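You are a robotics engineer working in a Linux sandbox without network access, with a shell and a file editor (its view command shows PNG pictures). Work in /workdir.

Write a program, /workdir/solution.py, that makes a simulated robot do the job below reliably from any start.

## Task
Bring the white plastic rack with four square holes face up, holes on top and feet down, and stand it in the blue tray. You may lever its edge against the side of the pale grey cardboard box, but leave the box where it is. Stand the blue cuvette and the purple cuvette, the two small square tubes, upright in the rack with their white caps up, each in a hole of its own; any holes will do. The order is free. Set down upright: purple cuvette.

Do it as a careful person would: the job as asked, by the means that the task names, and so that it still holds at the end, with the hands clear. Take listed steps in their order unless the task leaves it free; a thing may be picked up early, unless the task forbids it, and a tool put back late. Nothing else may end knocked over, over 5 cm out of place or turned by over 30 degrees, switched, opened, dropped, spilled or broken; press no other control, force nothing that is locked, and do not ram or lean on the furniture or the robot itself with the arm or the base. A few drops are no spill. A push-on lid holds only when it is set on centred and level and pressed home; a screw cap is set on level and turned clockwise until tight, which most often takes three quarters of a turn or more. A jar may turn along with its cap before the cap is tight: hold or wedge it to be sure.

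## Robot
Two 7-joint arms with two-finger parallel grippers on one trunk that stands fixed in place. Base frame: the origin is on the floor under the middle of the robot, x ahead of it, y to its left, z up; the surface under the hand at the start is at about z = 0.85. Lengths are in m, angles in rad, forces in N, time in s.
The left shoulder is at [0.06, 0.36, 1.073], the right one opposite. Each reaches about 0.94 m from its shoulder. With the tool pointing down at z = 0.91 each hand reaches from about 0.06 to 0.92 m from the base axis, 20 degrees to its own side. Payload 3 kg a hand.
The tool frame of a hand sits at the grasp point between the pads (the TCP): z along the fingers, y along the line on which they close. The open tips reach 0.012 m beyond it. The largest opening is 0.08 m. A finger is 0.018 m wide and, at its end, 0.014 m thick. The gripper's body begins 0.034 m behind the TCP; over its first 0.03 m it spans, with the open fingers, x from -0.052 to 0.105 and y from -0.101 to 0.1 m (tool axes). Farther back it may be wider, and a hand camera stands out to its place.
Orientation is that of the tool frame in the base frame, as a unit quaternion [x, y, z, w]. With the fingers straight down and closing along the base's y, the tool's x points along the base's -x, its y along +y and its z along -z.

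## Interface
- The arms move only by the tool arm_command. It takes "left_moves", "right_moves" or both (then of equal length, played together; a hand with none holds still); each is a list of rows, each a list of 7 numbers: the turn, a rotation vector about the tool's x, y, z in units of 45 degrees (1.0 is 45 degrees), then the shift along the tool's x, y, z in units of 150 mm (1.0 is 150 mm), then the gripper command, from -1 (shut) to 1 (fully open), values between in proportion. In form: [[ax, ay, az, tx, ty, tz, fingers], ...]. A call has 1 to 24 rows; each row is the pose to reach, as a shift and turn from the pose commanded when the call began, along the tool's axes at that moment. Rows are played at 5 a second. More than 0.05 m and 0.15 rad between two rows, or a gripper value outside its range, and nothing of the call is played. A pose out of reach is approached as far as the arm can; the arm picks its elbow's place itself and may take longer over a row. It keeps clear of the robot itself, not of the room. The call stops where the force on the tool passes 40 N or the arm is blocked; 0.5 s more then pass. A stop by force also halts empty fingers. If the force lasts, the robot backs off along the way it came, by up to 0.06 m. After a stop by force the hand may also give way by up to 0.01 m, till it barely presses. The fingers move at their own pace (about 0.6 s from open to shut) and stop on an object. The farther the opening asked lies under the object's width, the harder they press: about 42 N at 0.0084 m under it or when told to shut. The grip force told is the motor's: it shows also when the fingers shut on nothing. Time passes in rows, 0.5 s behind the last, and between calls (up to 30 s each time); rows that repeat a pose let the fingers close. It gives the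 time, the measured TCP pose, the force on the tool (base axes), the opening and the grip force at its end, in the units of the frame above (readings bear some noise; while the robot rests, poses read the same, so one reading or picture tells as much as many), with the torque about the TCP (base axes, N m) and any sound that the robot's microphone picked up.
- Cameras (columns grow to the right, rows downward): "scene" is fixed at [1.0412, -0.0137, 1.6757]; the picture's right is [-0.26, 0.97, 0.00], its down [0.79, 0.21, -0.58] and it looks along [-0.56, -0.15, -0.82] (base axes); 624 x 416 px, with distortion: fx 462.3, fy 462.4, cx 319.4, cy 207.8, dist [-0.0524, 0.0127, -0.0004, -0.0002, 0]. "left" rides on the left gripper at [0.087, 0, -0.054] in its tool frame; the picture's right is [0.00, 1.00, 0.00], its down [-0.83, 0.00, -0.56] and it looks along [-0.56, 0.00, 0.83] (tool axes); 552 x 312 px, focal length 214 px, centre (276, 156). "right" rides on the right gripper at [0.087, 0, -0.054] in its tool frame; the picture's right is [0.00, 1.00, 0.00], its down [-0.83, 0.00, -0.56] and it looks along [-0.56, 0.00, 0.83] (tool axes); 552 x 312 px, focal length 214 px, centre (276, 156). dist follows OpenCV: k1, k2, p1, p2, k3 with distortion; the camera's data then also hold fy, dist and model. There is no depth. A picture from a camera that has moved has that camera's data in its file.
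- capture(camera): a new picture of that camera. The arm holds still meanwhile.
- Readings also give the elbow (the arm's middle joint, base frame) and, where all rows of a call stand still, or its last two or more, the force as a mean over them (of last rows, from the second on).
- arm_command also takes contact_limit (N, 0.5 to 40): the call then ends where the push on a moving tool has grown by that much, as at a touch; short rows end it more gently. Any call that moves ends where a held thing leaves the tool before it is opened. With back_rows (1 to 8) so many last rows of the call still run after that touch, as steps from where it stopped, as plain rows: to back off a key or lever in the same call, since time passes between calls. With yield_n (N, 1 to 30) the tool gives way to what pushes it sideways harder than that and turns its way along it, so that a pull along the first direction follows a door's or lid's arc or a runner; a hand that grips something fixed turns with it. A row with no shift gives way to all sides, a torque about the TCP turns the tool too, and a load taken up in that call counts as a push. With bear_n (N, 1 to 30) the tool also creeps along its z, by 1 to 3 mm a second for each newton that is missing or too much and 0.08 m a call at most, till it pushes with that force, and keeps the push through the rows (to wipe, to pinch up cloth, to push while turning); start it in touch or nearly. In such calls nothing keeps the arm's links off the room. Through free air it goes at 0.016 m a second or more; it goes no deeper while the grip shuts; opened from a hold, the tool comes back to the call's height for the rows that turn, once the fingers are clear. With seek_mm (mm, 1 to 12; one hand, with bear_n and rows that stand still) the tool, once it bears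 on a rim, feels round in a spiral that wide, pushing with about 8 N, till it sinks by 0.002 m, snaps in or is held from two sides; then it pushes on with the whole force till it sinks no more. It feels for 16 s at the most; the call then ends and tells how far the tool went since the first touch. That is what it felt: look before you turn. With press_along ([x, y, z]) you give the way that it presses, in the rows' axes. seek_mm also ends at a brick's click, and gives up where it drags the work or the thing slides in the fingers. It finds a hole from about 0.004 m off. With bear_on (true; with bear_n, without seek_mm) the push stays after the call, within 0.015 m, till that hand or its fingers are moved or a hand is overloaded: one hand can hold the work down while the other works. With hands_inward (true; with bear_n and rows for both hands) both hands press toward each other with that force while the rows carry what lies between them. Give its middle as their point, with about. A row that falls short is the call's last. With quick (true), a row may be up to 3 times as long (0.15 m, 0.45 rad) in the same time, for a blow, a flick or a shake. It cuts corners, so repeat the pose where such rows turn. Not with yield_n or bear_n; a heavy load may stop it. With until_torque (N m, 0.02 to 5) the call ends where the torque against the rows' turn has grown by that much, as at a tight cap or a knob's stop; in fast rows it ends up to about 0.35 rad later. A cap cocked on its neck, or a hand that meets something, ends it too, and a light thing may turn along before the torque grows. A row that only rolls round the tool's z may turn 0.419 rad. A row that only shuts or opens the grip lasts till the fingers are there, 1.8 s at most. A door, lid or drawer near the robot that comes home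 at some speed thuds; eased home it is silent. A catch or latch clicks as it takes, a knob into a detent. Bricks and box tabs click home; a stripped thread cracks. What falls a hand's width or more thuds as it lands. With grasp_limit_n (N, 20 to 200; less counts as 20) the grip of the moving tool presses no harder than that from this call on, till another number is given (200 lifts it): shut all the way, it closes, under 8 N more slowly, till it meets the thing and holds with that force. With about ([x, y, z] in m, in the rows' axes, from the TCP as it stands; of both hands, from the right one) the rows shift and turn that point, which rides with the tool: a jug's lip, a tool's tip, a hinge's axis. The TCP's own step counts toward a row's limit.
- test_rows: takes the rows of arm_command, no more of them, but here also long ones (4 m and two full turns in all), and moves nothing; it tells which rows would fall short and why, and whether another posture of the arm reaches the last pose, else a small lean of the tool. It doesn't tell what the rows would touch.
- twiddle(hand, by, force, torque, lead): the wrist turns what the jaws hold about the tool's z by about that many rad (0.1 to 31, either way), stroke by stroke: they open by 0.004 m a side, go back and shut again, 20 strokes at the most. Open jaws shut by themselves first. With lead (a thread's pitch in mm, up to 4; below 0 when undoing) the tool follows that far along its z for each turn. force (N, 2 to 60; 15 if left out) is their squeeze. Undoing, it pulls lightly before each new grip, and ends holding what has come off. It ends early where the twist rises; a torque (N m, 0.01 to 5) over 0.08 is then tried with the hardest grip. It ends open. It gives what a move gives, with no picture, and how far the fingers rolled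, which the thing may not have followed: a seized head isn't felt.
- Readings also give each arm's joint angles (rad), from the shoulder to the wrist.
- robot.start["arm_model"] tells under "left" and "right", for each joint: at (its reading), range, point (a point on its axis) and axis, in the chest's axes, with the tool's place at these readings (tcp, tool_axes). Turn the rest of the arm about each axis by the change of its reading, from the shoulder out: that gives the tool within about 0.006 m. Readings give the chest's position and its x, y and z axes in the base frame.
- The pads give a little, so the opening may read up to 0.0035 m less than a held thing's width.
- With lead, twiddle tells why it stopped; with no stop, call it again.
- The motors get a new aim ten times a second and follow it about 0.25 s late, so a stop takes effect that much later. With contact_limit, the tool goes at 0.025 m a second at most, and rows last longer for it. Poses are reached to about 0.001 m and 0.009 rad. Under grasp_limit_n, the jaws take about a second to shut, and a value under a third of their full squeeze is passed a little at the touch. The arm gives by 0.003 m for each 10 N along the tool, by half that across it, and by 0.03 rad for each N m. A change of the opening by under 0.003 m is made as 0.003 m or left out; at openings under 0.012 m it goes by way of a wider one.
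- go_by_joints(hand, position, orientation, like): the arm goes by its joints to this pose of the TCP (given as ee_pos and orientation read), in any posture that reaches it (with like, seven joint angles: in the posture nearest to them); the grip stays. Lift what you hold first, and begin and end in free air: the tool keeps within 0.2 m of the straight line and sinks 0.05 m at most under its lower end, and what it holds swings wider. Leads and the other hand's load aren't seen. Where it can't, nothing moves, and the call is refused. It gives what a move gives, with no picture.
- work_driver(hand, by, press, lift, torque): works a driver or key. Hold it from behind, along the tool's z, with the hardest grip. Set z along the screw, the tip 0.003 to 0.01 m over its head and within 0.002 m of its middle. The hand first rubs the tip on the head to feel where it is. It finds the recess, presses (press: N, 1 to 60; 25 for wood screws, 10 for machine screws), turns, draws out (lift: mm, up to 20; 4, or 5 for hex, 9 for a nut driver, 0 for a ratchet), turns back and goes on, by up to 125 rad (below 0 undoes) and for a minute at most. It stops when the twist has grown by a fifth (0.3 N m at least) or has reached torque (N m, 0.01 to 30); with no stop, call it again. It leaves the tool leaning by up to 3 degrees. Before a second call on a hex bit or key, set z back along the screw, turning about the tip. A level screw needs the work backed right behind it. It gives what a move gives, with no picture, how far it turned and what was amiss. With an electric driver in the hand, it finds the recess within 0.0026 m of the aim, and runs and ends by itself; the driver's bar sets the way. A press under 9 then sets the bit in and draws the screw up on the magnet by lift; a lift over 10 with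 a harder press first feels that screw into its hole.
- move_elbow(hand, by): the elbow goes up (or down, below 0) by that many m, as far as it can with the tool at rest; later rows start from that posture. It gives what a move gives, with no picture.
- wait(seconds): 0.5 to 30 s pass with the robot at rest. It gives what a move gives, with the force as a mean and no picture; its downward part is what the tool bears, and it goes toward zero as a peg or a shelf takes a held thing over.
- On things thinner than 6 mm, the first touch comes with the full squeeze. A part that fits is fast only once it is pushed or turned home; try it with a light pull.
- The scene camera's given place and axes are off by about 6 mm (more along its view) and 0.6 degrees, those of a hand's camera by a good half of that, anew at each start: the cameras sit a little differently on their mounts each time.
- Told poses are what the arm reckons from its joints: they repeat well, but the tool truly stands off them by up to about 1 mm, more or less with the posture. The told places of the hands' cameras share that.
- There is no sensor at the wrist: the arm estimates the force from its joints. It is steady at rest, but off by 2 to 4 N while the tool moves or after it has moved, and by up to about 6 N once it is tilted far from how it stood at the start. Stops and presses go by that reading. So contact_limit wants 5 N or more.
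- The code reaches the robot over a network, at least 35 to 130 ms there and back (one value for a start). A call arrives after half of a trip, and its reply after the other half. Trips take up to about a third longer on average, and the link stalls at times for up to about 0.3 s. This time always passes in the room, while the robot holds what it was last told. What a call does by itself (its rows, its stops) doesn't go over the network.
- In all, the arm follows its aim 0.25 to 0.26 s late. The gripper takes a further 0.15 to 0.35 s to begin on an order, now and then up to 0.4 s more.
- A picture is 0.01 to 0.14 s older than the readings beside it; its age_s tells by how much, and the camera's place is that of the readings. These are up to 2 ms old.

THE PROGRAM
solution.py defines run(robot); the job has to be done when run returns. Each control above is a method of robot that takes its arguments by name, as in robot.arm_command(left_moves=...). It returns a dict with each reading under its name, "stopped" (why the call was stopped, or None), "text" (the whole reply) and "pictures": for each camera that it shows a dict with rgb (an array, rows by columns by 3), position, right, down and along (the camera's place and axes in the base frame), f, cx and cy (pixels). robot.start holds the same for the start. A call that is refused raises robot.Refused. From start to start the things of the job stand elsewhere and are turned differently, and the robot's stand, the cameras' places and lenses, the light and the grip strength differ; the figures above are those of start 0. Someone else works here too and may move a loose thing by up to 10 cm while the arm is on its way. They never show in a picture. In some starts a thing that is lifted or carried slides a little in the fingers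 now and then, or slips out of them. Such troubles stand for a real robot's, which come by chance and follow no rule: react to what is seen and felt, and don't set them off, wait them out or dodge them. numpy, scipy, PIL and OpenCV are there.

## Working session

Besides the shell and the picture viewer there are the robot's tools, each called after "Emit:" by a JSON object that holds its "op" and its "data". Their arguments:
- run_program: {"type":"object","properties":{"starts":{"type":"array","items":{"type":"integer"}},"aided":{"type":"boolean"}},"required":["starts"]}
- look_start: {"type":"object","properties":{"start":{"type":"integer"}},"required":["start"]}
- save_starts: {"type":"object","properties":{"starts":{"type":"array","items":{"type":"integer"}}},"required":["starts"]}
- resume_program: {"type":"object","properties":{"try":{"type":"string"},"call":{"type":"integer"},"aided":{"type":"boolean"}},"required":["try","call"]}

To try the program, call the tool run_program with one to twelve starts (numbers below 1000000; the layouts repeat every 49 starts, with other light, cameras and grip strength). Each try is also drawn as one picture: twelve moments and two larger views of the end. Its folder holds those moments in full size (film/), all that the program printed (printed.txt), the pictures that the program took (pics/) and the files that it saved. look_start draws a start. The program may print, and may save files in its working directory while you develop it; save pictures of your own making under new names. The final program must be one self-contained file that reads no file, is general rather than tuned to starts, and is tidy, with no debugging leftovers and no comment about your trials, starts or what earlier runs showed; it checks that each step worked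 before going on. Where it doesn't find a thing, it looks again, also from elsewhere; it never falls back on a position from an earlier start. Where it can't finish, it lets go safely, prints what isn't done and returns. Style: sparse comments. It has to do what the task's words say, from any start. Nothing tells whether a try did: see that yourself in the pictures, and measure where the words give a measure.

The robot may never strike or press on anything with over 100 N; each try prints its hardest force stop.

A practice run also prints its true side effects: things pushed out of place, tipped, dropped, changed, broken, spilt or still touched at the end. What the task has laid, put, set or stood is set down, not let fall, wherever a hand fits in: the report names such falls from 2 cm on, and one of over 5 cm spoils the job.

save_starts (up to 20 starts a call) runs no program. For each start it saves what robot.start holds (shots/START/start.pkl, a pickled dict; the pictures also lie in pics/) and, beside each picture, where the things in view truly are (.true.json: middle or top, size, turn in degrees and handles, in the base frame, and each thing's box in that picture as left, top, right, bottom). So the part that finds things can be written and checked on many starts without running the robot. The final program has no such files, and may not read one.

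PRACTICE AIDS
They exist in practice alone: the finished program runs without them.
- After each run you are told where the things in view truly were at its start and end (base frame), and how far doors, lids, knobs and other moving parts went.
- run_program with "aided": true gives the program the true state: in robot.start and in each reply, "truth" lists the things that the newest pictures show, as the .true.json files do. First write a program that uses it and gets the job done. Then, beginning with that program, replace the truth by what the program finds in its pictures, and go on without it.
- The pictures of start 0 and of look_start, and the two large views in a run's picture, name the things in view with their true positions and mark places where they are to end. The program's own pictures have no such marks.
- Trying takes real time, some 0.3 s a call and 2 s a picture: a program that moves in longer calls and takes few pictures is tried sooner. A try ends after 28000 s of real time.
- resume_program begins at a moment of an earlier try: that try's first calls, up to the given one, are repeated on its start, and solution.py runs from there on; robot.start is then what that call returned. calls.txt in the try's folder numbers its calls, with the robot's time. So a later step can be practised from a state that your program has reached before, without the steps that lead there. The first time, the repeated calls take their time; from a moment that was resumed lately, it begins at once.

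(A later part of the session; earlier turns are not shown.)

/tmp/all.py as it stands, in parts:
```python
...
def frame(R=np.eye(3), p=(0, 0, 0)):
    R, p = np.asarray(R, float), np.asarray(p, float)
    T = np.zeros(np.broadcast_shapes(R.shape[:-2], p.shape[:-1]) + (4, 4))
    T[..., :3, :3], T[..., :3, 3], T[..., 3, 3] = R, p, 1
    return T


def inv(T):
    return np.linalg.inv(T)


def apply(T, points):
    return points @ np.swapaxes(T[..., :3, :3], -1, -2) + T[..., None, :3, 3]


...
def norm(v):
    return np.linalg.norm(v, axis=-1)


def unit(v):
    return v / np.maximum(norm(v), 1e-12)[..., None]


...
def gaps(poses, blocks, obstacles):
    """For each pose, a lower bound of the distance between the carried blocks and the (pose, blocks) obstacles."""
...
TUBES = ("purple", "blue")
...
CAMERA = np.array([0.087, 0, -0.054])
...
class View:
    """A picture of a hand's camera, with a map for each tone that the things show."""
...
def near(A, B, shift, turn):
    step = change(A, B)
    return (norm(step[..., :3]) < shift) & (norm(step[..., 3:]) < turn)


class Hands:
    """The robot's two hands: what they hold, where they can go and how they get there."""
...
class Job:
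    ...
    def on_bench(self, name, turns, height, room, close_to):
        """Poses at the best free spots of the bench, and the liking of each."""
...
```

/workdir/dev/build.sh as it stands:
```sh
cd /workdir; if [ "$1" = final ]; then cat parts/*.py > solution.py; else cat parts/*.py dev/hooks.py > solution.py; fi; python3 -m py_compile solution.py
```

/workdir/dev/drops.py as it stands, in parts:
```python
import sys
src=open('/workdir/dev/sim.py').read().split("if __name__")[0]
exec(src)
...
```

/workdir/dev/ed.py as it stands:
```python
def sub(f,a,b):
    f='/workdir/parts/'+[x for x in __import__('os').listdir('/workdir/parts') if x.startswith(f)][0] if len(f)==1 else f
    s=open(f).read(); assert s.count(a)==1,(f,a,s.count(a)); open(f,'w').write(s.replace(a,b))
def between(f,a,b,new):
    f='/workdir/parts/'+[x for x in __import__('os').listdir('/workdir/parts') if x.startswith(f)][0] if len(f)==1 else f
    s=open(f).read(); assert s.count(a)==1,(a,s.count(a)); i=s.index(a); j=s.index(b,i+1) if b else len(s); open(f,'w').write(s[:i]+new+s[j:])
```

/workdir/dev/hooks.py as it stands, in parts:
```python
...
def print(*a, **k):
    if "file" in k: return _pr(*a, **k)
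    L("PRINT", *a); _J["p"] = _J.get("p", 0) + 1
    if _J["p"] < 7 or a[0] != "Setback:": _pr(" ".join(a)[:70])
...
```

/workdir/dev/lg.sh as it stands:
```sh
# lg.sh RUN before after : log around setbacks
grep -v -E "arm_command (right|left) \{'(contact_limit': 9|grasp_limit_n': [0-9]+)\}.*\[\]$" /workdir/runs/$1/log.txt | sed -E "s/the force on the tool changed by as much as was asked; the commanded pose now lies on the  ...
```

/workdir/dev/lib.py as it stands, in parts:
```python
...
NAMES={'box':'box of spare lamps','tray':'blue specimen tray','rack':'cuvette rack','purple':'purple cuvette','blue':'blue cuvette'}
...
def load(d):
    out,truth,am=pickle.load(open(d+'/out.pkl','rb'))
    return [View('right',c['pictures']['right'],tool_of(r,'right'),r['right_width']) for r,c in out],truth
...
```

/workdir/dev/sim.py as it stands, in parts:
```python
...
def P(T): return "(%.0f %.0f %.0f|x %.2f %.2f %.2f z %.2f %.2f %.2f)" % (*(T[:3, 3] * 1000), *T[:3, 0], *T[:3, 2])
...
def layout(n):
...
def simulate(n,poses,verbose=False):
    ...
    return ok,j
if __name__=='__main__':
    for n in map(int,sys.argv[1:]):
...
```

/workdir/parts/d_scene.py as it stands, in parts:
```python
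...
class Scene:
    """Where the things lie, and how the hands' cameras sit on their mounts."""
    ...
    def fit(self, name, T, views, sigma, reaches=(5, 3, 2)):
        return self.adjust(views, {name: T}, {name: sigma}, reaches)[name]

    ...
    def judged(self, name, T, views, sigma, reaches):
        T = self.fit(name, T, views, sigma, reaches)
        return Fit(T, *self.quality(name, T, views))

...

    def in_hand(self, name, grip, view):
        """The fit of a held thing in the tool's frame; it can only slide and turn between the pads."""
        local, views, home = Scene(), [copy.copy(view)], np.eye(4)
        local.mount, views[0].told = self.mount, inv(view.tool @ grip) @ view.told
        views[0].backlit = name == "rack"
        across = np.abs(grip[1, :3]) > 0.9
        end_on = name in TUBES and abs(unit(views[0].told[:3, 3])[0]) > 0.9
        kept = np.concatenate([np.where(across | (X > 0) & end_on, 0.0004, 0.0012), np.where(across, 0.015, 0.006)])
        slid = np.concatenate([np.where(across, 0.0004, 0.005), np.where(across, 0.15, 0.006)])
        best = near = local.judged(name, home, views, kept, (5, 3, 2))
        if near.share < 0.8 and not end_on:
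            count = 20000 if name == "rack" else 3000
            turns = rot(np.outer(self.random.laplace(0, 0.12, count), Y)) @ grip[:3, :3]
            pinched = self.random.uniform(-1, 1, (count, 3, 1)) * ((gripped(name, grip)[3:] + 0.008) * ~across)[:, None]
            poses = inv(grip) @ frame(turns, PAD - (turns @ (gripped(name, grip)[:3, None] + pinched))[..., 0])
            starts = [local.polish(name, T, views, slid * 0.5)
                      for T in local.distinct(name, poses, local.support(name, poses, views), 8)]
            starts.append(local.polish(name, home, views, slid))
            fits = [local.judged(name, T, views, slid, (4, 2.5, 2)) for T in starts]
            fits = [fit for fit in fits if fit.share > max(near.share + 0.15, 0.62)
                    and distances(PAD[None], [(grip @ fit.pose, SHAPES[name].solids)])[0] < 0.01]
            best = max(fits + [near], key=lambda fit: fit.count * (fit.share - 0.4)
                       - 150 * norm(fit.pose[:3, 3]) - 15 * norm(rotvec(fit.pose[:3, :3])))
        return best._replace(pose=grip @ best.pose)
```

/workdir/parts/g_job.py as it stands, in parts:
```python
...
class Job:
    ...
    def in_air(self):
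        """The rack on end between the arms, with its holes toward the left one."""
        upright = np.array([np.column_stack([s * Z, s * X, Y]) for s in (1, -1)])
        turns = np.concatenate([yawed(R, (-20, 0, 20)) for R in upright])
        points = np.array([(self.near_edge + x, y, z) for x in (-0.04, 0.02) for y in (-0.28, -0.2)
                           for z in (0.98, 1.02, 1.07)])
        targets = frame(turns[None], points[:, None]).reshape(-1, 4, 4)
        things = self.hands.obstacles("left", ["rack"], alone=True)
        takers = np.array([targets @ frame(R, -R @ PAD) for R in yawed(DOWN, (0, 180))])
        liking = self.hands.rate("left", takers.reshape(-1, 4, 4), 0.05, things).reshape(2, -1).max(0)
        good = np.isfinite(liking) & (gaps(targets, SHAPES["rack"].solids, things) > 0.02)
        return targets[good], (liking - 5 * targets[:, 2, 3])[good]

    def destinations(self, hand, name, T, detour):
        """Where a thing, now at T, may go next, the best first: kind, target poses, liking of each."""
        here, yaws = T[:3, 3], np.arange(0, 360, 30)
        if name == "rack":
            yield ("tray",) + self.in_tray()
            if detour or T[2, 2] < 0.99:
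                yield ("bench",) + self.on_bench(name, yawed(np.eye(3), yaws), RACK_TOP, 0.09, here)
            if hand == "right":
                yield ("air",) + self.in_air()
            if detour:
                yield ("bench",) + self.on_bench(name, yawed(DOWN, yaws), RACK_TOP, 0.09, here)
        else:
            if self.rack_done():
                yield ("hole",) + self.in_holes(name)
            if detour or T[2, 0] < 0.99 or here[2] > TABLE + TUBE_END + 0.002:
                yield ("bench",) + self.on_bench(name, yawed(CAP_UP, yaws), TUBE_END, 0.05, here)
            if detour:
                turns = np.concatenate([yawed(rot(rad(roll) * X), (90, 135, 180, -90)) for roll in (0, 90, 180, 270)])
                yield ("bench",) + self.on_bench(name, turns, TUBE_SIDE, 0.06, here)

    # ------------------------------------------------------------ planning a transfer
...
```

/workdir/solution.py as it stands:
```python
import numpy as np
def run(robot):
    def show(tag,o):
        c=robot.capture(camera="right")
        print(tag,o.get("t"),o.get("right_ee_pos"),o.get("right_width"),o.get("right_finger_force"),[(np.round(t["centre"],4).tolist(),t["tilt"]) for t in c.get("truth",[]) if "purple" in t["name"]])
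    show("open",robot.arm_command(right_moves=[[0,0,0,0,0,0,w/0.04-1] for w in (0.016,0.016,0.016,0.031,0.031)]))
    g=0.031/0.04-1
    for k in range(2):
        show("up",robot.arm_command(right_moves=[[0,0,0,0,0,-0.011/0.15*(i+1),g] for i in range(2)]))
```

```bash
cd /workdir && export OMP_NUM_THREADS=1; for s in 60 128 170; do timeout 100 python3 dev/drops.py $s 2>&1 | grep -v blue | head -7 | cut -c1-200; echo; done
```

```text
grasp right purple (630 -447 866|x -0.86 -0.39 0.34 z -0.31 -0.14 -0.94) grip (-18 0 3|x 0.94 0.00 0.34 z 0.34 0.00 -0.94)
place bench (570 -370 856|x -1.00 0.00 0.00 z 0.00 0.00 1.00) tool (555 -370 901|x -0.94 -0.00 0.34 z -0.34 0.00 -0.94) top 0.930631250551862
grasp right purple (554 -370 865|x 0.97 -0.00 -0.26 z -0.26 0.00 -0.97) grip (17 0 4|x -0.97 0.00 0.26 z -0.26 0.00 -0.97)
place bench (570 -370 856|x -1.00 0.00 0.00 z 0.00 0.00 1.00) tool (554 -370 900|x 0.97 -0.00 -0.26 z -0.26 0.00 -0.97) top 0.9301237346150404
grasp right purple (554 -370 865|x 0.97 -0.00 -0.26 z -0.26 0.00 -0.97) grip (17 0 4|x -0.97 0.00 0.26 z -0.26 0.00 -0.97)
place bench (570 -370 856|x -1.00 0.00 0.00 z 0.00 0.00 1.00) tool (554 -370 900|x 0.97 -0.00 -0.26 z -0.26 0.00 -0.97) top 0.9301210987936287
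grasp right purple (554 -370 865|x 0.97 -0.00 -0.26 z -0.26 0.00 -0.97) grip (17 0 4|x -0.97 0.00 0.26 z -0.26 0.00 -0.97)

grasp right purple (513 -413 866|x -0.74 -0.45 0.50 z -0.43 -0.26 -0.87) grip (-3 -0 10|x 0.87 -0.00 0.50 z 0.50 0.00 -0.87)
place bench (520 -400 856|x 0.00 -1.00 0.00 z 0.00 0.00 1.00) tool (520 -397 901|x -0.00 -0.87 0.50 z -0.00 -0.50 -0.87) top 0.9011690626579131
grasp right purple (520 -398 866|x 0.00 -0.87 0.50 z 0.00 -0.50 -0.87) grip (-3 0 10|x 0.87 0.00 0.50 z 0.50 0.00 -0.87)
place bench (520 -400 856|x 0.00 -1.00 0.00 z 0.00 0.00 1.00) tool (520 -397 901|x 0.00 -0.87 0.50 z -0.00 -0.50 -0.87) top 0.931092304845418
grasp right purple (520 -398 866|x 0.00 -0.87 0.50 z 0.00 -0.50 -0.87) grip (-3 0 10|x 0.87 0.00 0.50 z 0.50 0.00 -0.87)
place bench (520 -400 856|x 0.00 -1.00 0.00 z 0.00 0.00 1.00) tool (520 -397 901|x 0.00 -0.87 0.50 z -0.00 -0.50 -0.87) top 0.9310923048454174
grasp right purple (520 -398 866|x 0.00 -0.87 0.50 z 0.00 -0.50 -0.87) grip (-3 0 10|x 0.87 0.00 0.50 z 0.50 0.00 -0.87)

place bench (520 -190 876|x 0.00 0.00 1.00 z -0.50 -0.87 0.00) tool (516 -198 932|x 0.13 0.22 0.97 z 0.48 0.84 -0.26) top 0.9622940952255112
place hole (459 -33 883|x 0.00 0.00 1.00 z 0.16 -0.99 0.00) tool (459 -33 957|x -0.99 -0.16 0.00 z -0.00 -0.00 -1.00) top 0.9570000000008068
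grasp right purple (654 -0 863|x -0.39 -0.92 -0.00 z 0.00 0.00 -1.00) grip (17 -0 7|x -1.00 0.00 0.00 z -0.00 0.00 -1.00)
place bench (640 -40 856|x 0.00 1.00 0.00 z 0.00 0.00 1.00) tool (640 -23 898|x -0.00 -1.00 -0.00 z 0.00 0.00 -1.00) top 0.9282767578124995
grasp right purple (640 -23 863|x -0.00 -1.00 -0.00 z 0.00 0.00 -1.00) grip (17 0 7|x -1.00 0.00 0.00 z -0.00 0.00 -1.00)
place bench (640 -40 856|x 0.00 1.00 0.00 z 0.00 0.00 1.00) tool (640 -23 898|x -0.00 -1.00 -0.00 z 0.00 0.00 -1.00) top 0.9681999999999995
grasp right purple (640 -23 863|x -0.00 -1.00 -0.00 z 0.00 0.00 -1.00) grip (17 0 7|x -1.00 0.00 0.00 z -0.00 0.00 -1.00)
```

```bash
cd /workdir && python3 - <<'E'
exec(open('dev/ed.py').read())
sub('g','''                yield ("bench",) + self.on_bench(name, turns, TUBE_SIDE, 0.06, here)
''','''                targets, liking = self.on_bench(name, turns, TUBE_SIDE, 0.06, np.array([self.near_edge, -0.24]))
                yield "bench", targets, liking + targets[:, 1, 0] + self.scene.random.uniform(0, 0.7, len(liking))
''')
E
export OMP_NUM_THREADS=1; (timeout 560 python3 dev/drops.py 60 128 170 $(seq 172 2 290) > /tmp/d0.txt 2>&1 &  timeout 560 python3 dev/drops.py  $(seq 173 2 291) > /tmp/d1.txt 2>&1; wait); cat /tmp/d0.txt /tmp/d1.txt | sort -n | sed 's/!nothing can be grasped/!ng/g' | grep -E 'BAD|!|Error|l:|F purple >benchF' | cut -c1-190; cat /tmp/d0.txt /tmp/d1.txt | wc -l
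```

```text
223 L16 BAD tray xy [934.  21.] tray [117.   4.] rack [132. -11.] ax [ 0.8  0.3 -0.6] z20 !ng v1 !ng v1 !ng 6s
240 L43 BAD tray xy [508. 164.] tray [ 88. -22.] rack [ 88. -22.] ax [1.  0.2 0.2] z19 !ng v3 !ng v3 !ng 4s
256 L21 OK  tray xy [634.  97.] tray [124.  -6.] rack [124.  -6.] ax [ 0.7  0.6 -0.4] z17 blue >benchF blue >bench blue >hole v3 !ng v3 purple >benchF purple >bench purple >hole v3 6s
272 L5 OK  tray xy [663. -35.] tray [ 48. -44.] rack [ 48. -44.] ax [-0.7  0.7 -0.2] z17 purple >benchF purple >bench purple >hole !the hand falls short of i v2 >hole v3 4s
283 L6 BAD tray xy [844. -50.] tray [-125.   21.] rack [-140.   21.] ax [-0.8  0.3 -0.4] z17 !ng v3 !ng v3 !ng 4s
123
```

```bash
cd /workdir && cat > dev/drops2.py <<'E'
import sys
exec(open('/workdir/dev/sim.py').read().split("if __name__")[0])
def height(name,R,xy,things):
    lo,hi=np.full(len(R),0.85),np.full(len(R),1.1)
    for _ in range(13):
        m=(lo+hi)/2; T=frame(R,np.column_stack([np.tile(xy,(len(R),1)),m]))
        free=gaps(T,SHAPES[name].solids,things)>-0.0001
        lo,hi=np.where(free,lo,m),np.where(free,m,hi)
    return hi
def rest(name,xy,things,g):
    R=Rotation.random(random_state=int(g.integers(1e6))).as_matrix()
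    for s in [0.15]*14+[0.06]*5+[0.02]*4+[0.006]*3:
        v=g.normal(size=(30,3))*(s,s,0); v[0]=0; Rs=rot(v)@R; h=height(name,Rs,xy,things); i=h.argmin(); R=Rs[i]
    return frame(R,(*xy,h[i]))
def case(seed):
    g=np.random.default_rng(seed); n=int(g.integers(49)); o=layout(n)
    things=[BENCH]+[(T,SHAPES[k].solids) for k,T in o.items() if k!='rack']
    while True:
        xy=apply(o['tray'],(g.uniform(-1,1,3)*(0.09,0.07,0))[None])[0,:2] if g.random()<0.35 else np.array([o['box'][0,3]-0.32+g.uniform(0,0.2),g.uniform(-0.38,-0.05)])
        T=rest('rack',xy,things,g)
        if T[2,3]<0.93: break
    o['rack']=T; return n,o
if __name__=='__main__':
  for seed in map(int,sys.argv[1:]):
    n,o=case(seed); t=time.time(); w=o['rack'].copy()
    ok,j=simulate(n,o,len(sys.argv)==2)
    print(seed,'L%d'%n,'OK ' if ok else 'BAD',P(w),' '.join(j.log).replace('r:','').replace('nothing can be grasped','ng').replace('purple','p').replace('blue','b'),'%.0fs'%(time.time()-t),flush=True)
E
export OMP_NUM_THREADS=1; (timeout 560 python3 dev/drops2.py $(seq 0 2 98) > /tmp/d0.txt 2>&1 &  timeout 560 python3 dev/drops2.py  $(seq 1 2 99) > /tmp/d1.txt 2>&1; wait); cat /tmp/d0.txt /tmp/d1.txt | sort -n | grep -E 'BAD|!|Error' | cut -c1-200; cat /tmp/d0.txt /tmp/d1.txt | wc -l
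```

```text
98 L16 BAD (544 -284 868|x 0.50 0.86 0.08 z 0.17 0.00 -0.99) rack >air !the left hand cannot take v3 >air !the left hand cannot take v3 >air !the left hand cannot take 13s
100
```

```bash
cd /workdir && export OMP_NUM_THREADS=1; cat /tmp/d0.txt /tmp/d1.txt | sort -n | cut -c1-130 | awk '{$4="";$5="";print}' | sed 's/>bench p >hole v[0-9]//; s/>bench b >hole v[0-9]//' | head -40;  timeout 200 python3 dev/drops2.py 98 | cut -c1-200 | head
```

```text
0 L41 OK   881|x -0.54 -0.84 0.00 z 0.33 -0.21 -0.92) rackL >air l:rack >tray b  p  5s
1 L23 OK   870|x 0.97 -0.22 0.14 z 0.14 0.00 -0.99) rack >air l:rack >tray b  p >benchF p >bench p >hole
2 L41 OK   875|x -0.92 -0.38 -0.11 z -0.13 0.03 0.99) rack >tray b  p  4s
3 L39 OK   874|x -0.79 0.61 0.00 z 0.21 0.27 -0.94) rack >air l:rack >tray b  p  5s
4 L35 OK   860|x 0.99 0.15 -0.00 z -0.00 0.00 -1.00) rack >air l:rack >tray b  p  5s
5 L32 OK   860|x 0.71 0.70 -0.00 z 0.00 -0.00 -1.00) rack >air l:rack >tray b  p  6s
6 L21 OK   864|x 0.48 0.87 0.00 z -0.00 0.00 -1.00) rack >air l:rack >tray p  b >benchF b >bench b >hole
7 L46 OK   860|x -0.24 -0.97 0.00 z 0.00 -0.00 -1.00) rack >air l:rack >tray p  b  5s
8 L35 OK   872|x 0.15 -0.99 0.03 z 0.65 0.08 -0.75) rackL >air l:rack >tray b  p  5s
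9 L20 OK   872|x -0.89 0.44 -0.10 z -0.07 0.07 1.00) rack >tray b  p  4s
10 L38 OK   874|x 0.99 0.11 0.13 z 0.14 -0.02 -0.99) rack >air l:rack >tray p  b  6s
11 L6 OK   860|x 0.74 -0.67 0.00 z -0.00 -0.00 1.00) rack >tray b  p  4s
12 L30 OK   860|x 0.99 -0.13 0.00 z -0.00 0.00 1.00) rack >tray b  p  4s
13 L43 OK   860|x 0.59 0.81 -0.00 z 0.00 -0.00 1.00) rack >tray b  p  4s
14 L7 OK   871|x 0.99 0.11 0.10 z 0.10 -0.00 -1.00) rack >air l:rack >tray p  b >benchF b >bench b >hole
15 L45 OK   860|x -0.69 0.72 -0.00 z 0.00 0.00 -1.00) rack >air l:rack >tray b  p  6s
16 L26 OK   866|x -0.64 0.77 0.00 z 0.34 0.28 -0.90) rackL >air l:rack >tray b  p  6s
17 L36 OK   871|x 0.81 -0.58 -0.09 z -0.04 0.10 -0.99) rack >air l:rack >tray b  p  5s
18 L43 OK   860|x 0.79 -0.61 0.00 z 0.00 0.00 -1.00) rack >air l:rack >tray b  p  5s
19 L28 OK   860|x -0.65 -0.76 0.00 z -0.00 -0.00 -1.00) rack >air l:rack >tray b  p  5s
20 L43 OK   866|x 0.94 0.34 0.00 z 0.15 -0.41 -0.90) rackL >air l:rack >tray b  p  5s
21 L14 OK   860|x 0.45 0.89 0.00 z -0.00 0.00 -1.00) rack >air l:rack >tray b  p  5s
22 L37 OK   872|x -0.17 0.98 -0.11 z -0.01 -0.12 -0.99) rack >air l:rack >tray b  p  5s
23 L1 OK   860|x -0.78 -0.63 0.00 z 0.00 0.00 1.00) rack >tray b  p  5s
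24 L18 OK   860|x 0.38 -0.92 0.00 z -0.00 -0.00 -1.00) rack >air l:rack >tray b  p  6s
25 L24 OK   871|x -0.99 -0.12 0.10 z -0.10 -0.01 -1.00) rack >air l:rack >tray b  p  5s
26 L42 OK   872|x 0.96 -0.23 -0.12 z -0.12 0.02 -0.99) rack >air l:rack >tray b  p  5s
27 L0 OK   872|x -0.88 -0.47 -0.10 z 0.11 0.00 -0.99) rack >air l:rack >tray b  p  5s
28 L32 OK   860|x 0.23 0.97 0.00 z -0.00 0.00 -1.00) rack >air l:rack >tray b  p  6s
29 L45 OK   860|x 1.00 -0.05 -0.00 z 0.00 -0.00 1.00) rack >tray b  p  6s
30 L5 OK   860|x 0.99 -0.15 0.00 z 0.00 0.00 -1.00) rack >air l:rack >tray p  b  5s
31 L26 OK   876|x 0.84 -0.54 0.00 z -0.00 0.00 1.00) rack >tray b  p  4s
32 L43 OK   870|x 0.63 -0.77 -0.09 z 0.13 -0.00 0.99) rack >tray b  p  4s
33 L43 OK   900|x 0.82 0.14 0.55 z -0.55 -0.09 0.83) rack >tray b  p  4s
34 L3 OK   868|x -0.25 -0.97 0.05 z 0.27 -0.12 -0.96) rack >air l:rack >tray b  p  5s
35 L5 OK   874|x -0.99 -0.09 -0.12 z 0.07 0.45 -0.89) rack >air l:rack >tray b  p  5s
36 L18 OK   865|x -0.61 -0.79 -0.00 z 0.28 -0.22 -0.93) rack >air l:rack >tray b  p  5s
37 L7 OK   871|x -0.96 0.23 -0.16 z 0.16 0.01 -0.99) rack >air l:rack >tray p  b >benchF b >bench b >hol
38 L12 OK   871|x 0.13 -0.99 0.10 z -0.01 0.10 1.00) rack >tray b  p  4s
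39 L47 OK   868|x -0.32 -0.95 -0.03 z 0.40 -0.10 -0.91) rack >air l:rack >tray b  p  5s
grasp right rack (544 -284 873|x -0.50 -0.86 -0.08 z 0.17 0.00 -0.99) grip (0 0 5|x -1.00 -0.00 0.00 z 0.00 0.00 1.00)
place air (610 -200 1020|x 0.00 0.00 1.00 z -0.34 0.94 0.00) tool (612 -205 1020|x -0.00 0.00 -1.00 z -0.34 0.94 0.00) top 1.019999999999373
place air (610 -280 1020|x 0.00 0.00 1.00 z -0.34 0.94 0.00) tool (612 -285 1020|x -0.00 0.00 -1.00 z -0.34 0.94 0.00) top 1.019999999999373
place air (610 -200 1020|x 0.00 0.00 -1.00 z -0.34 0.94 0.00) tool (612 -205 1020|x -0.00 0.00 1.00 z -0.34 0.94 -0.00) top 1.020000000000627
98 L16 BAD (544 -284 868|x 0.50 0.86 0.08 z 0.17 0.00 -0.99) rack >air !the left hand cannot take v3 >air !the left hand cannot take v3 >air !the left hand cannot take 13s
```

```bash
cd /workdir && export OMP_NUM_THREADS=1; cat > /tmp/t.py <<'E'
import sys
exec(open('/workdir/dev/drops2.py').read().split("if __name__=='__main__':\n  for seed")[0])
n,o=case(98)
ob=Job.best_transfer; orr=Hands.route; og=Job.grasps
def bt(s,h,n,k,g,op,pl,m):
    r=ob(s,h,n,k,g,op,pl,m.copy()); sys.stdout.write(f"bt {h} {k} {len(g)} finite {np.isfinite(m).sum()} -> {r is not None}\n"); return r
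def rt(s,h,st,q,goal,*a):
    r=orr(s,h,st,q,goal,*a)
    if h=='left': sys.stdout.write(f"   route {P(st)} {P(goal)} {r is not None}\n")
    return r
Job.best_transfer=bt; Hands.route=rt
simulate(n,o,True)
E
timeout 200 python3 /tmp/t.py | cut -c1-180 | head -50
```

```text
   route (620 66 1219|x -1.00 0.00 0.00 z 0.00 0.00 -1.00) (350 450 1300|x -1.00 0.00 0.00 z 0.00 0.00 -1.00) True
bt right air 58 finite 2365 -> True
grasp right rack (544 -284 873|x -0.50 -0.86 -0.08 z 0.17 0.00 -0.99) grip (0 0 5|x -1.00 -0.00 0.00 z 0.00 0.00 1.00)
place air (610 -200 1020|x 0.00 0.00 1.00 z -0.34 0.94 0.00) tool (612 -205 1020|x -0.00 0.00 -1.00 z -0.34 0.94 0.00) top 1.019999999999373
   route (350 450 1300|x -1.00 -0.00 -0.00 z 0.00 0.00 -1.00) (589 -144 1068|x 0.00 -0.00 -1.00 z 0.34 -0.94 0.00) True
   route (608 -195 1103|x 0.00 -0.00 -1.00 z 0.34 -0.94 0.00) (754 3 904|x 0.99 0.16 -0.00 z -0.00 -0.00 -1.00) False
   route (350 450 1300|x -1.00 -0.00 -0.00 z 0.00 0.00 -1.00) (590 -144 1064|x -0.06 0.16 -0.98 z 0.34 -0.93 -0.17) True
   route (608 -195 1090|x -0.06 0.16 -0.98 z 0.34 -0.93 -0.17) (767 5 904|x 0.97 0.15 0.17 z 0.17 0.03 -0.98) False
   route (350 450 1300|x -1.00 -0.00 -0.00 z 0.00 0.00 -1.00) (589 -144 986|x 0.00 -0.00 -1.00 z 0.34 -0.94 0.00) True
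   route (608 -195 1021|x 0.00 -0.00 -1.00 z 0.34 -0.94 0.00) (768 5 904|x -0.99 -0.16 -0.00 z 0.00 0.00 -1.00) False
   route (350 450 1300|x -1.00 -0.00 -0.00 z 0.00 0.00 -1.00) (591 -147 1089|x -0.12 0.32 -0.94 z 0.32 -0.88 -0.34) True
   route (608 -196 1105|x -0.12 0.32 -0.94 z 0.32 -0.88 -0.34) (753 3 904|x 0.93 0.15 0.34 z 0.34 0.05 -0.94) False
   route (350 450 1300|x -1.00 -0.00 -0.00 z 0.00 0.00 -1.00) (592 -151 1098|x -0.17 0.47 -0.87 z 0.30 -0.81 -0.50) True
   route (609 -196 1106|x -0.17 0.47 -0.87 z 0.30 -0.81 -0.50) (752 3 904|x 0.86 0.14 0.50 z 0.49 0.08 -0.87) False
   route (350 450 1300|x -1.00 -0.00 -0.00 z 0.00 0.00 -1.00) (590 -144 1064|x 0.06 -0.16 0.98 z 0.34 -0.93 -0.17) True
   route (608 -195 1090|x 0.06 -0.16 0.98 z 0.34 -0.93 -0.17) (767 5 904|x -0.97 -0.15 -0.17 z 0.17 0.03 -0.98) False
   route (350 450 1300|x -1.00 -0.00 -0.00 z 0.00 0.00 -1.00) (591 -147 1089|x 0.12 -0.32 0.94 z 0.32 -0.88 -0.34) True
   route (608 -196 1105|x 0.12 -0.32 0.94 z 0.32 -0.88 -0.34) (753 3 904|x -0.93 -0.15 -0.34 z 0.34 0.05 -0.94) False
   route (350 450 1300|x -1.00 -0.00 -0.00 z 0.00 0.00 -1.00) (589 -144 1054|x 0.00 -0.00 -1.00 z 0.34 -0.94 0.00) True
   route (608 -195 1089|x 0.00 -0.00 -1.00 z 0.34 -0.94 0.00) (768 5 904|x 0.99 0.16 -0.00 z -0.00 -0.00 -1.00) False
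   route (350 450 1300|x -1.00 -0.00 -0.00 z 0.00 0.00 -1.00) (590 -144 1078|x -0.06 0.16 -0.98 z 0.34 -0.93 -0.17) True
   route (608 -195 1104|x -0.06 0.16 -0.98 z 0.34 -0.93 -0.17) (754 3 904|x 0.97 0.15 0.17 z 0.17 0.03 -0.98) False
   route (350 450 1300|x -1.00 -0.00 -0.00 z 0.00 0.00 -1.00) (592 -151 1098|x 0.17 -0.47 0.87 z 0.30 -0.81 -0.50) True
   route (609 -196 1106|x 0.17 -0.47 0.87 z 0.30 -0.81 -0.50) (752 3 904|x -0.86 -0.14 -0.50 z 0.49 0.08 -0.87) False
   route (350 450 1300|x -1.00 -0.00 -0.00 z 0.00 0.00 -1.00) (590 -146 1038|x 0.09 -0.24 -0.97 z 0.33 -0.91 0.26) True
   route (608 -195 1088|x 0.09 -0.24 -0.97 z 0.33 -0.91 0.26) (834 16 904|x -0.95 -0.15 -0.26 z 0.26 0.04 -0.97) False
   route (350 450 1300|x -1.00 -0.00 -0.00 z 0.00 0.00 -1.00) (591 -147 1075|x -0.12 0.32 -0.94 z 0.32 -0.88 -0.34) True
   route (608 -196 1091|x -0.12 0.32 -0.94 z 0.32 -0.88 -0.34) (767 5 904|x 0.93 0.15 0.34 z 0.34 0.05 -0.94) False
   route (350 450 1300|x -1.00 -0.00 -0.00 z 0.00 0.00 -1.00) (593 -154 1102|x -0.20 0.54 -0.82 z 0.28 -0.77 -0.57) True
   route (609 -196 1106|x -0.20 0.54 -0.82 z 0.28 -0.77 -0.57) (754 -12 904|x 0.81 0.13 0.57 z 0.57 0.09 -0.82) False
   route (350 450 1300|x -1.00 -0.00 -0.00 z 0.00 0.00 -1.00) (589 -144 986|x 0.00 -0.00 -1.00 z 0.34 -0.94 0.00) True
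   route (608 -195 1021|x 0.00 -0.00 -1.00 z 0.34 -0.94 0.00) (783 7 904|x -0.99 -0.16 -0.00 z 0.00 0.00 -1.00) False
bt left tray 56 finite 107 -> False
   route (350 450 1300|x -1.00 -0.00 -0.00 z 0.00 0.00 -1.00) (592 -151 1098|x -0.17 0.47 -0.87 z 0.30 -0.81 -0.50) True
   route (609 -196 1106|x -0.17 0.47 -0.87 z 0.30 -0.81 -0.50) (565 -356 900|x 0.43 -0.75 0.50 z 0.25 -0.43 -0.87) False
   route (350 450 1300|x -1.00 -0.00 -0.00 z 0.00 0.00 -1.00) (591 -147 1089|x -0.12 0.32 -0.94 z 0.32 -0.88 -0.34) True
   route (608 -196 1105|x -0.12 0.32 -0.94 z 0.32 -0.88 -0.34) (565 -327 900|x 0.47 -0.81 0.34 z 0.17 -0.30 -0.94) False
   route (350 450 1300|x -1.00 -0.00 -0.00 z 0.00 0.00 -1.00) (591 -149 1093|x -0.14 0.40 -0.91 z 0.31 -0.85 -0.42) True
   route (608 -196 1105|x -0.14 0.40 -0.91 z 0.31 -0.85 -0.42) (547 -345 900|x 0.78 -0.45 0.42 z 0.37 -0.21 -0.91) False
   route (350 450 1300|x -1.00 -0.00 -0.00 z 0.00 0.00 -1.00) (593 -154 1102|x -0.20 0.54 -0.82 z 0.28 -0.77 -0.57) True
   route (609 -196 1106|x -0.20 0.54 -0.82 z 0.28 -0.77 -0.57) (546 -375 900|x 0.71 -0.41 0.57 z 0.50 -0.29 -0.82) False
   route (350 450 1300|x -1.00 -0.00 -0.00 z 0.00 0.00 -1.00) (593 -154 1102|x -0.20 0.54 -0.82 z 0.28 -0.77 -0.57) True
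   route (609 -196 1106|x -0.20 0.54 -0.82 z 0.28 -0.77 -0.57) (565 -356 900|x 0.41 -0.71 0.57 z 0.29 -0.50 -0.82) False
   route (350 450 1300|x -1.00 -0.00 -0.00 z 0.00 0.00 -1.00) (591 -147 1089|x -0.12 0.32 -0.94 z 0.32 -0.88 -0.34) True
   route (608 -196 1105|x -0.12 0.32 -0.94 z 0.32 -0.88 -0.34) (547 -345 900|x 0.81 -0.47 0.34 z 0.30 -0.17 -0.94) False
   route (350 450 1300|x -1.00 -0.00 -0.00 z 0.00 0.00 -1.00) (590 -146 1084|x -0.09 0.24 -0.97 z 0.33 -0.91 -0.26) True
   route (608 -195 1104|x -0.09 0.24 -0.97 z 0.33 -0.91 -0.26) (565 -327 900|x 0.48 -0.84 0.26 z 0.13 -0.22 -0.97) False
   route (350 450 1300|x -1.00 -0.00 -0.00 z 0.00 0.00 -1.00) (593 -154 1102|x -0.20 0.54 -0.82 z 0.28 -0.77 -0.57) True
   route (609 -196 1106|x -0.20 0.54 -0.82 z 0.28 -0.77 -0.57) (546 -345 900|x 0.71 -0.41 0.57 z 0.50 -0.29 -0.82) False
   route (350 450 1300|x -1.00 -0.00 -0.00 z 0.00 0.00 -1.00) (591 -149 1093|x -0.14 0.40 -0.91 z 0.31 -0.85 -0.42) True
```

```bash
cd /workdir && python3 - <<'E'
exec(open('dev/ed.py').read())
sub('g','for x in (-0.04, 0.02) for y in (-0.28, -0.2)','for x in (-0.05, 0) for y in (-0.28, -0.2)')
sub('g','(liking - 5 * targets[:, 2, 3])[good]','(liking - targets[:, :3, 3] @ (8, 0, 5))[good]')
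E
cat > dev/flip.py <<'E'
import sys
exec(open('/workdir/dev/sim.py').read().split("if __name__")[0])
for n in map(int,sys.argv[1:]):
    g=np.random.default_rng(n); o=layout(n); things=[(T,SHAPES[k].solids) for k,T in o.items() if k!='rack']
    while True:
        T=frame(rot(Z*g.uniform(0,6.3))@rot(np.pi*X),(o['box'][0,3]-0.32+g.uniform(0,0.2),g.uniform(-0.38,-0.05),0.86))
        if gaps(T,SHAPES['rack'].solids,things)>0.005: break
    o['rack']=T; t=time.time(); ok,j=simulate(n,o)
    print(n,'OK ' if ok else 'BAD','box',o['box'][:2,3],' '.join(j.log).replace('r:','').replace('nothing can be grasped','ng').replace('purple','p').replace('blue','b'),'%.0fs'%(time.time()-t),flush=True)
E
export OMP_NUM_THREADS=1; (timeout 560 python3 dev/flip.py $(seq 0 2 48) > /tmp/d0.txt 2>&1 &  timeout 560 python3 dev/flip.py  $(seq 1 2 48) > /tmp/d1.txt 2>&1; wait); cat /tmp/d0.txt /tmp/d1.txt | sort -n | grep -E 'BAD|!|Error|rack >bench' | cut -c1-200; cat /tmp/d0.txt /tmp/d1.txt | wc -l; python3 dev/drops2.py 98 98 | tail -1
```

```text
32 OK  box [ 0.8 -0.2] rack >air l:rack >tray b >bench b >hole v3 p >bench p >hole !the hand falls short of i v2 >bench p >hole v3 9s
49
98 L16 OK  (544 -284 868|x 0.50 0.86 0.08 z 0.17 0.00 -0.99) rack >air l:rack >tray b >bench b >hole v3 p >bench p >hole v3 6s
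```

```bash
cd /workdir && W=210 sh dev/lg.sh 011_start11 9 6 1 | grep -v way_to | head -30; echo; W=210 sh dev/lg.sh 011_start6 6 4 2 | head -40
```

```text
 42.8 c030 in_hand rack (44.6 0.3 22.2|x 0.94 0.01 0.33 z -0.33 0 0.94) d[0.1 0.3 0.2] r[-0.1 0.5 0.3] q0.89/33 ERR[ 0. -0.9 -0.3] tilt180 
 42.8 c031 plan_place right air (561.9 -280.0 1020.0|x 0 0 -1.00 z -0.34 0.94 0) tool (564.1 -285.8 1069.5|x 0.12 -0.31 -0.94 z -0.32 0.89 -0.33) top 1.069 
 49.1 c034 in_hand rack (44.4 -0.3 21.9|x 0.94 0 0.33 z -0.33 0 0.94) d[-0.3 -0.6 -0.3] r[ 0.1 -0.1 0. ] q0.67/34 ERR[ 0.3 -0.6 0.3] tilt89 [1.6s]
 49.1 c036 plan_pick left rack at (562.3 -280.6 1020.3|x 0 0 -1.00 z -0.34 0.94 0) tool (560.6 -275.9 1004.2|x -0.06 0.17 -0.98 z 0.34 -0.93 -0.18) grip (-16.7 0.0 2.0|x 0.98 0 0.17 z 0.17 0 -0.98) open 0.050 
 59.0 c039 in_hand rack (44.1 -0.5 22.5|x 0.94 0 0.33 z -0.33 0 0.94) d[-0.2 -0.2 0.5] r[ 0.1 -0.1 -0.1] q0.61/36 ERR[ 0. -0.1 0.2] tilt90 [1.5s]
 75.7 c049 in_hand rack (-19.1 0.7 1.4|x 0.98 0.01 0.19 z 0.19 0.01 -0.98) d[-1.8 0.7 -0.3] r[ 0.6 -0.5 0.6] q0.75/65 ERR[ 0. -0.5 2. ] tilt90 [1.5s]
 75.7 c049 PRINT Setback: no place for the rack is in reach
 82.8 c052 move_elbow left {} z0.9805 e1.16 w0.0320 30.0 [0.2, -1.0, -1.7] ['left hand out of reach, approached as far as the arm can: row 1']
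 84.3 c053 in_hand rack (-19.1 0.7 1.1|x 0.98 0.01 0.18 z 0.18 0.01 -0.98) d[ 0. -0.1 -0.3] r[-0.1 0.5 -0.1] q0.78/63 ERR[0.6 0.7 1.4] tilt10 [1.4s]

 63.6 c043 right {'contact_limit': 6} z0.8682 e1.25 w0.0319 38.4 [0.5, 0.0, 1.1] ["stopped in row 11 (right hand): touch"]
 66.6 c043 lower 0.2 
 70.1 c046 refit rack d[0.8 0.2 0.2] r[-0.1 -0.2 0.4] q0.91/124 ERR[ 0.4 0. -0. ] tilt0 
 70.1 c047 plan_pick right blue at (510.8 -123.7 856.5|x -0.01 1.00 0 z 0 0 1.00) tool (510.6 -101.6 865.9|x -0.01 0.91 -0.42 z 0 -0.42 -0.91) grip (-16.1 -0.0 17.8|x 0.91 0 -0.42 z -0.42 0 -0.91) open 0.031 
 74.2 c049 refit blue d[-1.3 -0.2 0. ] r[ 0. -0. 1.5] q0.12/52 ERR[26.5 49. 0.5] tilt89 
 74.2 c049 seek blue 1v (606.9 -29.3 860.9|x 0.81 -0.46 -0.35 z 0.30 -0.18 0.94) q0.54/18 ERR[123.9 143.7 4.9] tilt89 
 74.2 c049 PRINT Setback: the blue is not seen where it was
 76.8 c052 test: right hand would fall short: row 17.. (row 17: joint 2, 7 at its end ; short by 01 m and 2.635 rad; another p
 76.8 c052 way_to NONE (445.9 -141.1 980.0|x -0.97 -0.26 0 z 0 0 -1.00) q[-0.1 0.4 0.9 2. -0.6 1.3 -3.6] 
 76.8 c053 test: right hand would fall short: row 17.. (row 17: joint 2, 7 at its end ; short by 02 m and 2.531 rad; another p
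 76.8 c053 way_to NONE (389.1 -156.4 1050.0|x -0.97 -0.26 0 z 0 0 -1.00) q[-0.1 0.4 0.9 2. -0.6 1.3 -3.6] 
--
 128.8 c102 way_to NONE (541.1 -109.4 932.9|x 0 0.42 0.91 z 0 0.91 -0.42) q[-0.5 0.3 1.1 2.3 -0.7 1.1 -3.6] 
 128.8 c102 way_to NONE (536.4 -108.0 932.9|x 0.21 0.37 0.91 z 0.45 0.78 -0.42) q[-0.5 0.3 1.1 2.3 -0.7 1.1 -3.6] 
 128.8 c103 plan_place right bench (541.4 -130.0 876.0|x 0 0 1.00 z -1.00 0 0) tool (532.0 -129.7 932.9|x 0.42 0 0.91 z 0.91 0 -0.42) top 0.963 
 133.7 c105 right {} z0.9636 e1.36 w0.0124 23.4 [1.0, 2.4, -0.5] ['right hand out of reach, approached as far as the arm can: row 4 (row 4: joint 6 at its end ; short by 03 m and 0.087 rad)']
 135.2 c106 right {} z0.9636 e1.35 w0.0124 23.4 [0.6, 2.2, -0.1] ['right hand out of reach, approached as far as the arm can: row 1 (row 1: joint 6 at its end ; short by 08 m and 0.07 rad)']
 136.0 c107 right {} z0.9636 e1.36 w0.0124 23.4 [0.3, 1.9, -0.7] ['right hand out of reach, approached as far as the arm can: row 1 (row 1: joint 6 at its end ; short by 08 m and 0.07 rad)']
 136.8 c107 PRINT Setback: the hand falls short of its goal
 144.8 c111 in_hand blue (-16.2 -0.4 17.0|x 0.90 0 -0.43 z -0.43 0 -0.90) d[-0.4 -0.7 -0.8] r[0. 0.2 0.2] q0.80/12 ERR[-0.2 0.2 0.3] tilt64 
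 147.8 c114 in_hand blue (-16.1 -0.8 17.3|x 0.90 0 -0.43 z -0.43 0 -0.90) d[ 0.2 -0.4 0.3] r[0. 0.2 0.1] q0.79/11 ERR[ 0.2 -0.4 0.4] tilt65 
 150.9 c117 in_hand blue (-15.7 -1.1 18.0|x 0.90 0.01 -0.43 z -0.43 0 -0.90) d[ 0.3 -0.2 0.6] r[0. 0. 0.1] q0.75/9 ERR[1. 0.3 0.8] tilt64 
 150.9 c117 identify 3v missing [] box:0.95/62 tray:0.91/129 purple:0.92/180 ERR[1.3 0.5 0.4] tilt89 rack:0.86/161 ERR[ 1.3 1.9 -0.1] tilt0 undone ['purple', 'blue'] 
```

```bash
cd /workdir && cat > dev/t_end.py <<'E'
exec(open('/workdir/dev/lib.py').read())
np.set_printoptions(precision=1,suppress=True,linewidth=200)
rows=[]
for run in sys.argv[1:]:
    try: D,_=pickle.load(open(run+'/dump.pkl','rb'))
    except Exception: continue
    for d in D:
        h=d['hand']
        if h not in d['held'] or not d['truth']: continue
        name,grip=d['held'][h][:2]
        if name not in TUBES or NAMES[name] not in d['truth']: continue
        if not abs(unit(apply(inv(grip),CAMERA[None])[0])[0])>0.9: continue
        t=d['truth'][NAMES[name]]
        pic=dict(rgb=d['rgb'],right=d['told'][:3,0],down=d['told'][:3,1],along=d['told'][:3,2],position=d['told'][:3,3],f=214,cx=276,cy=156)
        v=View(h,pic,d['tool'],d['width']); s=Scene(); s.mount=d['mount']
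        f=s.in_hand(name,grip,v)
        def err(g):
            T=d['tool']@g; return abs(np.degrees(np.arccos(np.clip(T[2,0],-1,1)))-t['tilt']),1000*norm(T[:3,3]-t['centre'])
        use=f.pose if f.share>0.45 else grip
        rows.append(err(grip)+err(use))
        if max(err(grip)[0],err(use)[0])>4: print(run[5:],d['n'],name,'before %.0f° %.1fmm'%err(grip),'after %.0f° %.1fmm'%err(use),'q%.2f/%d'%f[1:])
r=np.array(rows); print(len(r),r.mean(0),(r[:,0]>7).sum(),(r[:,2]>7).sum())
E
export OMP_NUM_THREADS=1; python3 - <<'E'
import re
s=open('/workdir/parts/d_scene.py').read()
print(s[s.index('    def in_hand'):][:900])
E
python3 dev/t_end.py runs/00[89]* runs/01[01]*
```

```text
    def in_hand(self, name, grip, view):
        """The fit of a held thing in the tool's frame; it can only slide and turn between the pads."""
        local, views, home = Scene(), [copy.copy(view)], np.eye(4)
        local.mount, views[0].told = self.mount, inv(view.tool @ grip) @ view.told
        views[0].backlit = name == "rack"
        across = np.abs(grip[1, :3]) > 0.9
        end_on = name in TUBES and abs(unit(views[0].told[:3, 3])[0]) > 0.9
        kept = np.concatenate([np.where(across | (X > 0) & end_on, 0.0004, 0.0012), np.where(across, 0.015, 0.006)])
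        slid = np.concatenate([np.where(across, 0.0004, 0.005), np.where(across, 0.15, 0.006)])
        best = near = local.judged(name, home, views, kept, (5, 3, 2))
        if near.share < 0.8 and not end_on:
            count = 20000 if name == "rack" else 3000
            turns = rot(np.outer(self.random.laplace(0, 0.12, 
008_start2 111 purple before 5° 9.6mm after 5° 9.6mm q0.50/13
008_start4 225 blue before 25° 9.2mm after 24° 9.7mm q0.63/41
008_start4 229 blue before 24° 9.6mm after 23° 10.1mm q0.51/40
010_start2 54 blue before 12° 6.3mm after 12° 6.3mm q0.31/13
010_start2 58 blue before 13° 5.9mm after 13° 5.9mm q0.27/12
010_start2 73 blue before 10° 6.6mm after 10° 6.6mm q0.20/12
010_start2 77 blue before 14° 10.0mm after 14° 10.0mm q0.00/8
010_start2 79 blue before 14° 9.7mm after 14° 9.7mm q0.29/14
010_start2 115 blue before 4° 1.5mm after 4° 1.5mm q0.25/12
010_start2 194 blue before 9° 4.0mm after 9° 4.0mm q0.38/10
010_start2 198 blue before 9° 4.1mm after 9° 4.1mm q0.38/10
010_start26 106 blue before 9° 4.6mm after 9° 4.6mm q0.18/20
010_start26 109 blue before 11° 6.3mm after 11° 6.3mm q0.31/22
010_start26 113 blue before 11° 6.5mm after 11° 6.5mm q0.34/24
157 [1.9 2.3 1.8 2.2] 12 12
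```

```bash
cd /workdir && cp parts/d_scene.py /tmp/d_scene_old.py && python3 - <<'E'
exec(open('dev/ed.py').read())
sub('d','''        if near.share < 0.8 and not end_on:
''','''        if near.share < 0.5 and end_on:
            turns = rot(np.outer(rad(np.arange(-24, 25, 4)), Y))
            poses = inv(grip) @ frame(turns, PAD - turns @ PAD) @ grip
            fits = [local.judged(name, T @ frame(p=along * X), views, kept, (3, 2)) for T in poses for along in (0, -0.003)]
            best = max([fit for fit in fits if fit.share > 0.65] + [near], key=lambda fit: fit.share)
        if near.share < 0.8 and not end_on:
''')
E
export OMP_NUM_THREADS=1; python3 dev/t_end.py runs/00[89]* runs/01[01]*; python3 dev/show.py /tmp/a.png 4 010_start2 54,226,160,326,300,3 58,226,160,326,300,3 73,226,160,326,300,3 77,226,160,326,300,3 194,226,160,326,300,3 198,226,160,326,300,3 115,226,160,326,300,3 79,226,160,326,300,3
```

```text
008_start2 106 purple before 1° 1.1mm after 11° 5.2mm q0.67/6
008_start2 111 purple before 5° 9.6mm after 5° 9.6mm q0.50/13
008_start3 127 purple before 2° 2.0mm after 10° 6.9mm q0.67/6
008_start4 156 purple before 0° 4.7mm after 8° 5.8mm q0.67/6
008_start4 225 blue before 25° 9.2mm after 24° 9.7mm q0.63/41
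008_start4 229 blue before 24° 9.6mm after 23° 10.1mm q0.51/40
010_start0 104 purple before 1° 0.9mm after 11° 5.7mm q0.67/6
010_start2 54 blue before 12° 6.3mm after 12° 6.3mm q0.31/13
010_start2 58 blue before 13° 5.9mm after 13° 5.9mm q0.27/12
010_start2 73 blue before 10° 6.6mm after 10° 6.6mm q0.20/12
010_start2 77 blue before 14° 10.0mm after 14° 10.0mm q0.00/8
010_start2 79 blue before 14° 9.7mm after 14° 9.7mm q0.29/14
010_start2 115 blue before 4° 1.5mm after 4° 1.5mm q0.25/12
010_start2 142 purple before 1° 1.0mm after 11° 4.9mm q0.67/6
010_start2 194 blue before 9° 4.0mm after 9° 4.0mm q0.38/10
010_start2 198 blue before 9° 4.1mm after 9° 4.1mm q0.38/10
010_start23 142 purple before 1° 0.6mm after 7° 3.1mm q0.73/8
010_start26 106 blue before 9° 4.6mm after 9° 4.6mm q0.18/20
010_start26 109 blue before 11° 6.3mm after 11° 6.3mm q0.31/22
010_start26 113 blue before 11° 6.5mm after 11° 6.5mm q0.34/24
011_start2 101 purple before 3° 3.1mm after 9° 3.8mm q0.67/6
011_start2 105 purple before 3° 2.8mm after 9° 3.7mm q0.67/6
157 [1.9 2.3 2.2 2.4] 12 19
```

View /tmp/a.png

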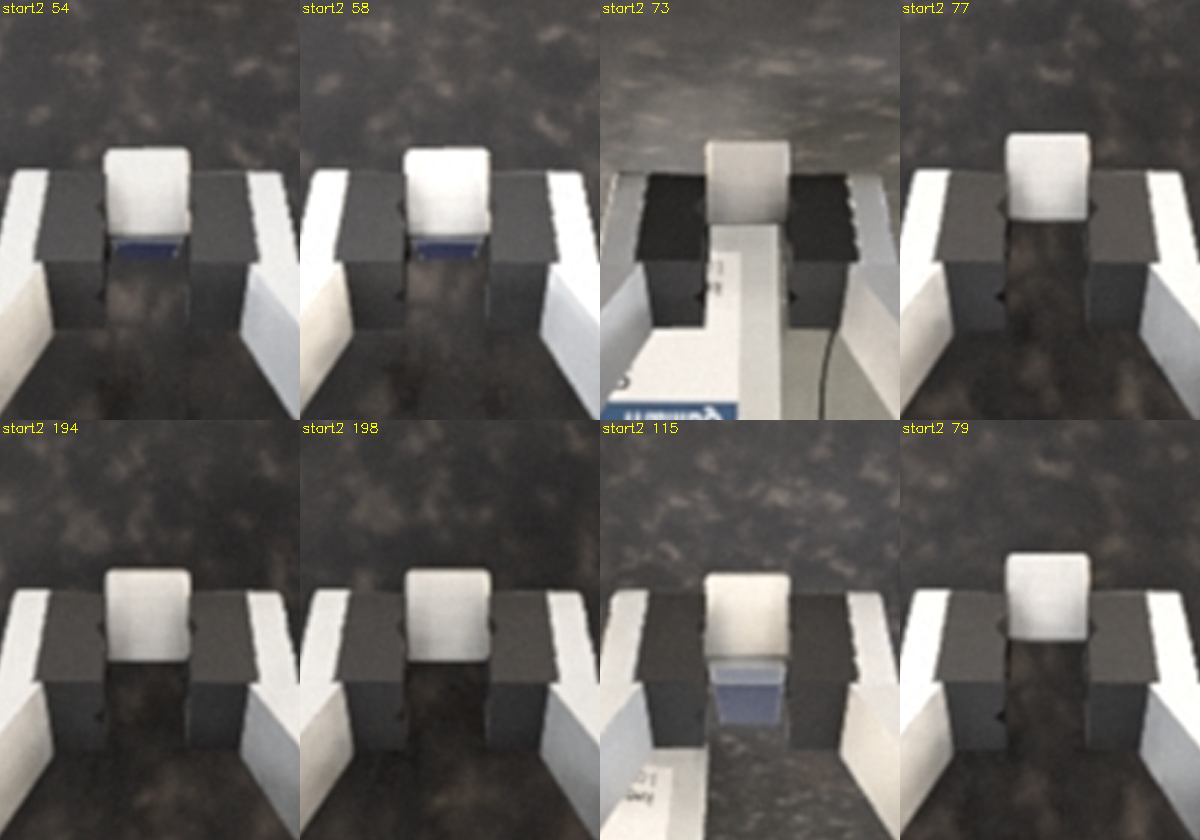

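```bash
cd /workdir && cp /tmp/d_scene_old.py parts/d_scene.py && sh dev/build.sh && python3 -c "import ast;ast.parse(open('solution.py').read())"
```

```text
(no output)
```

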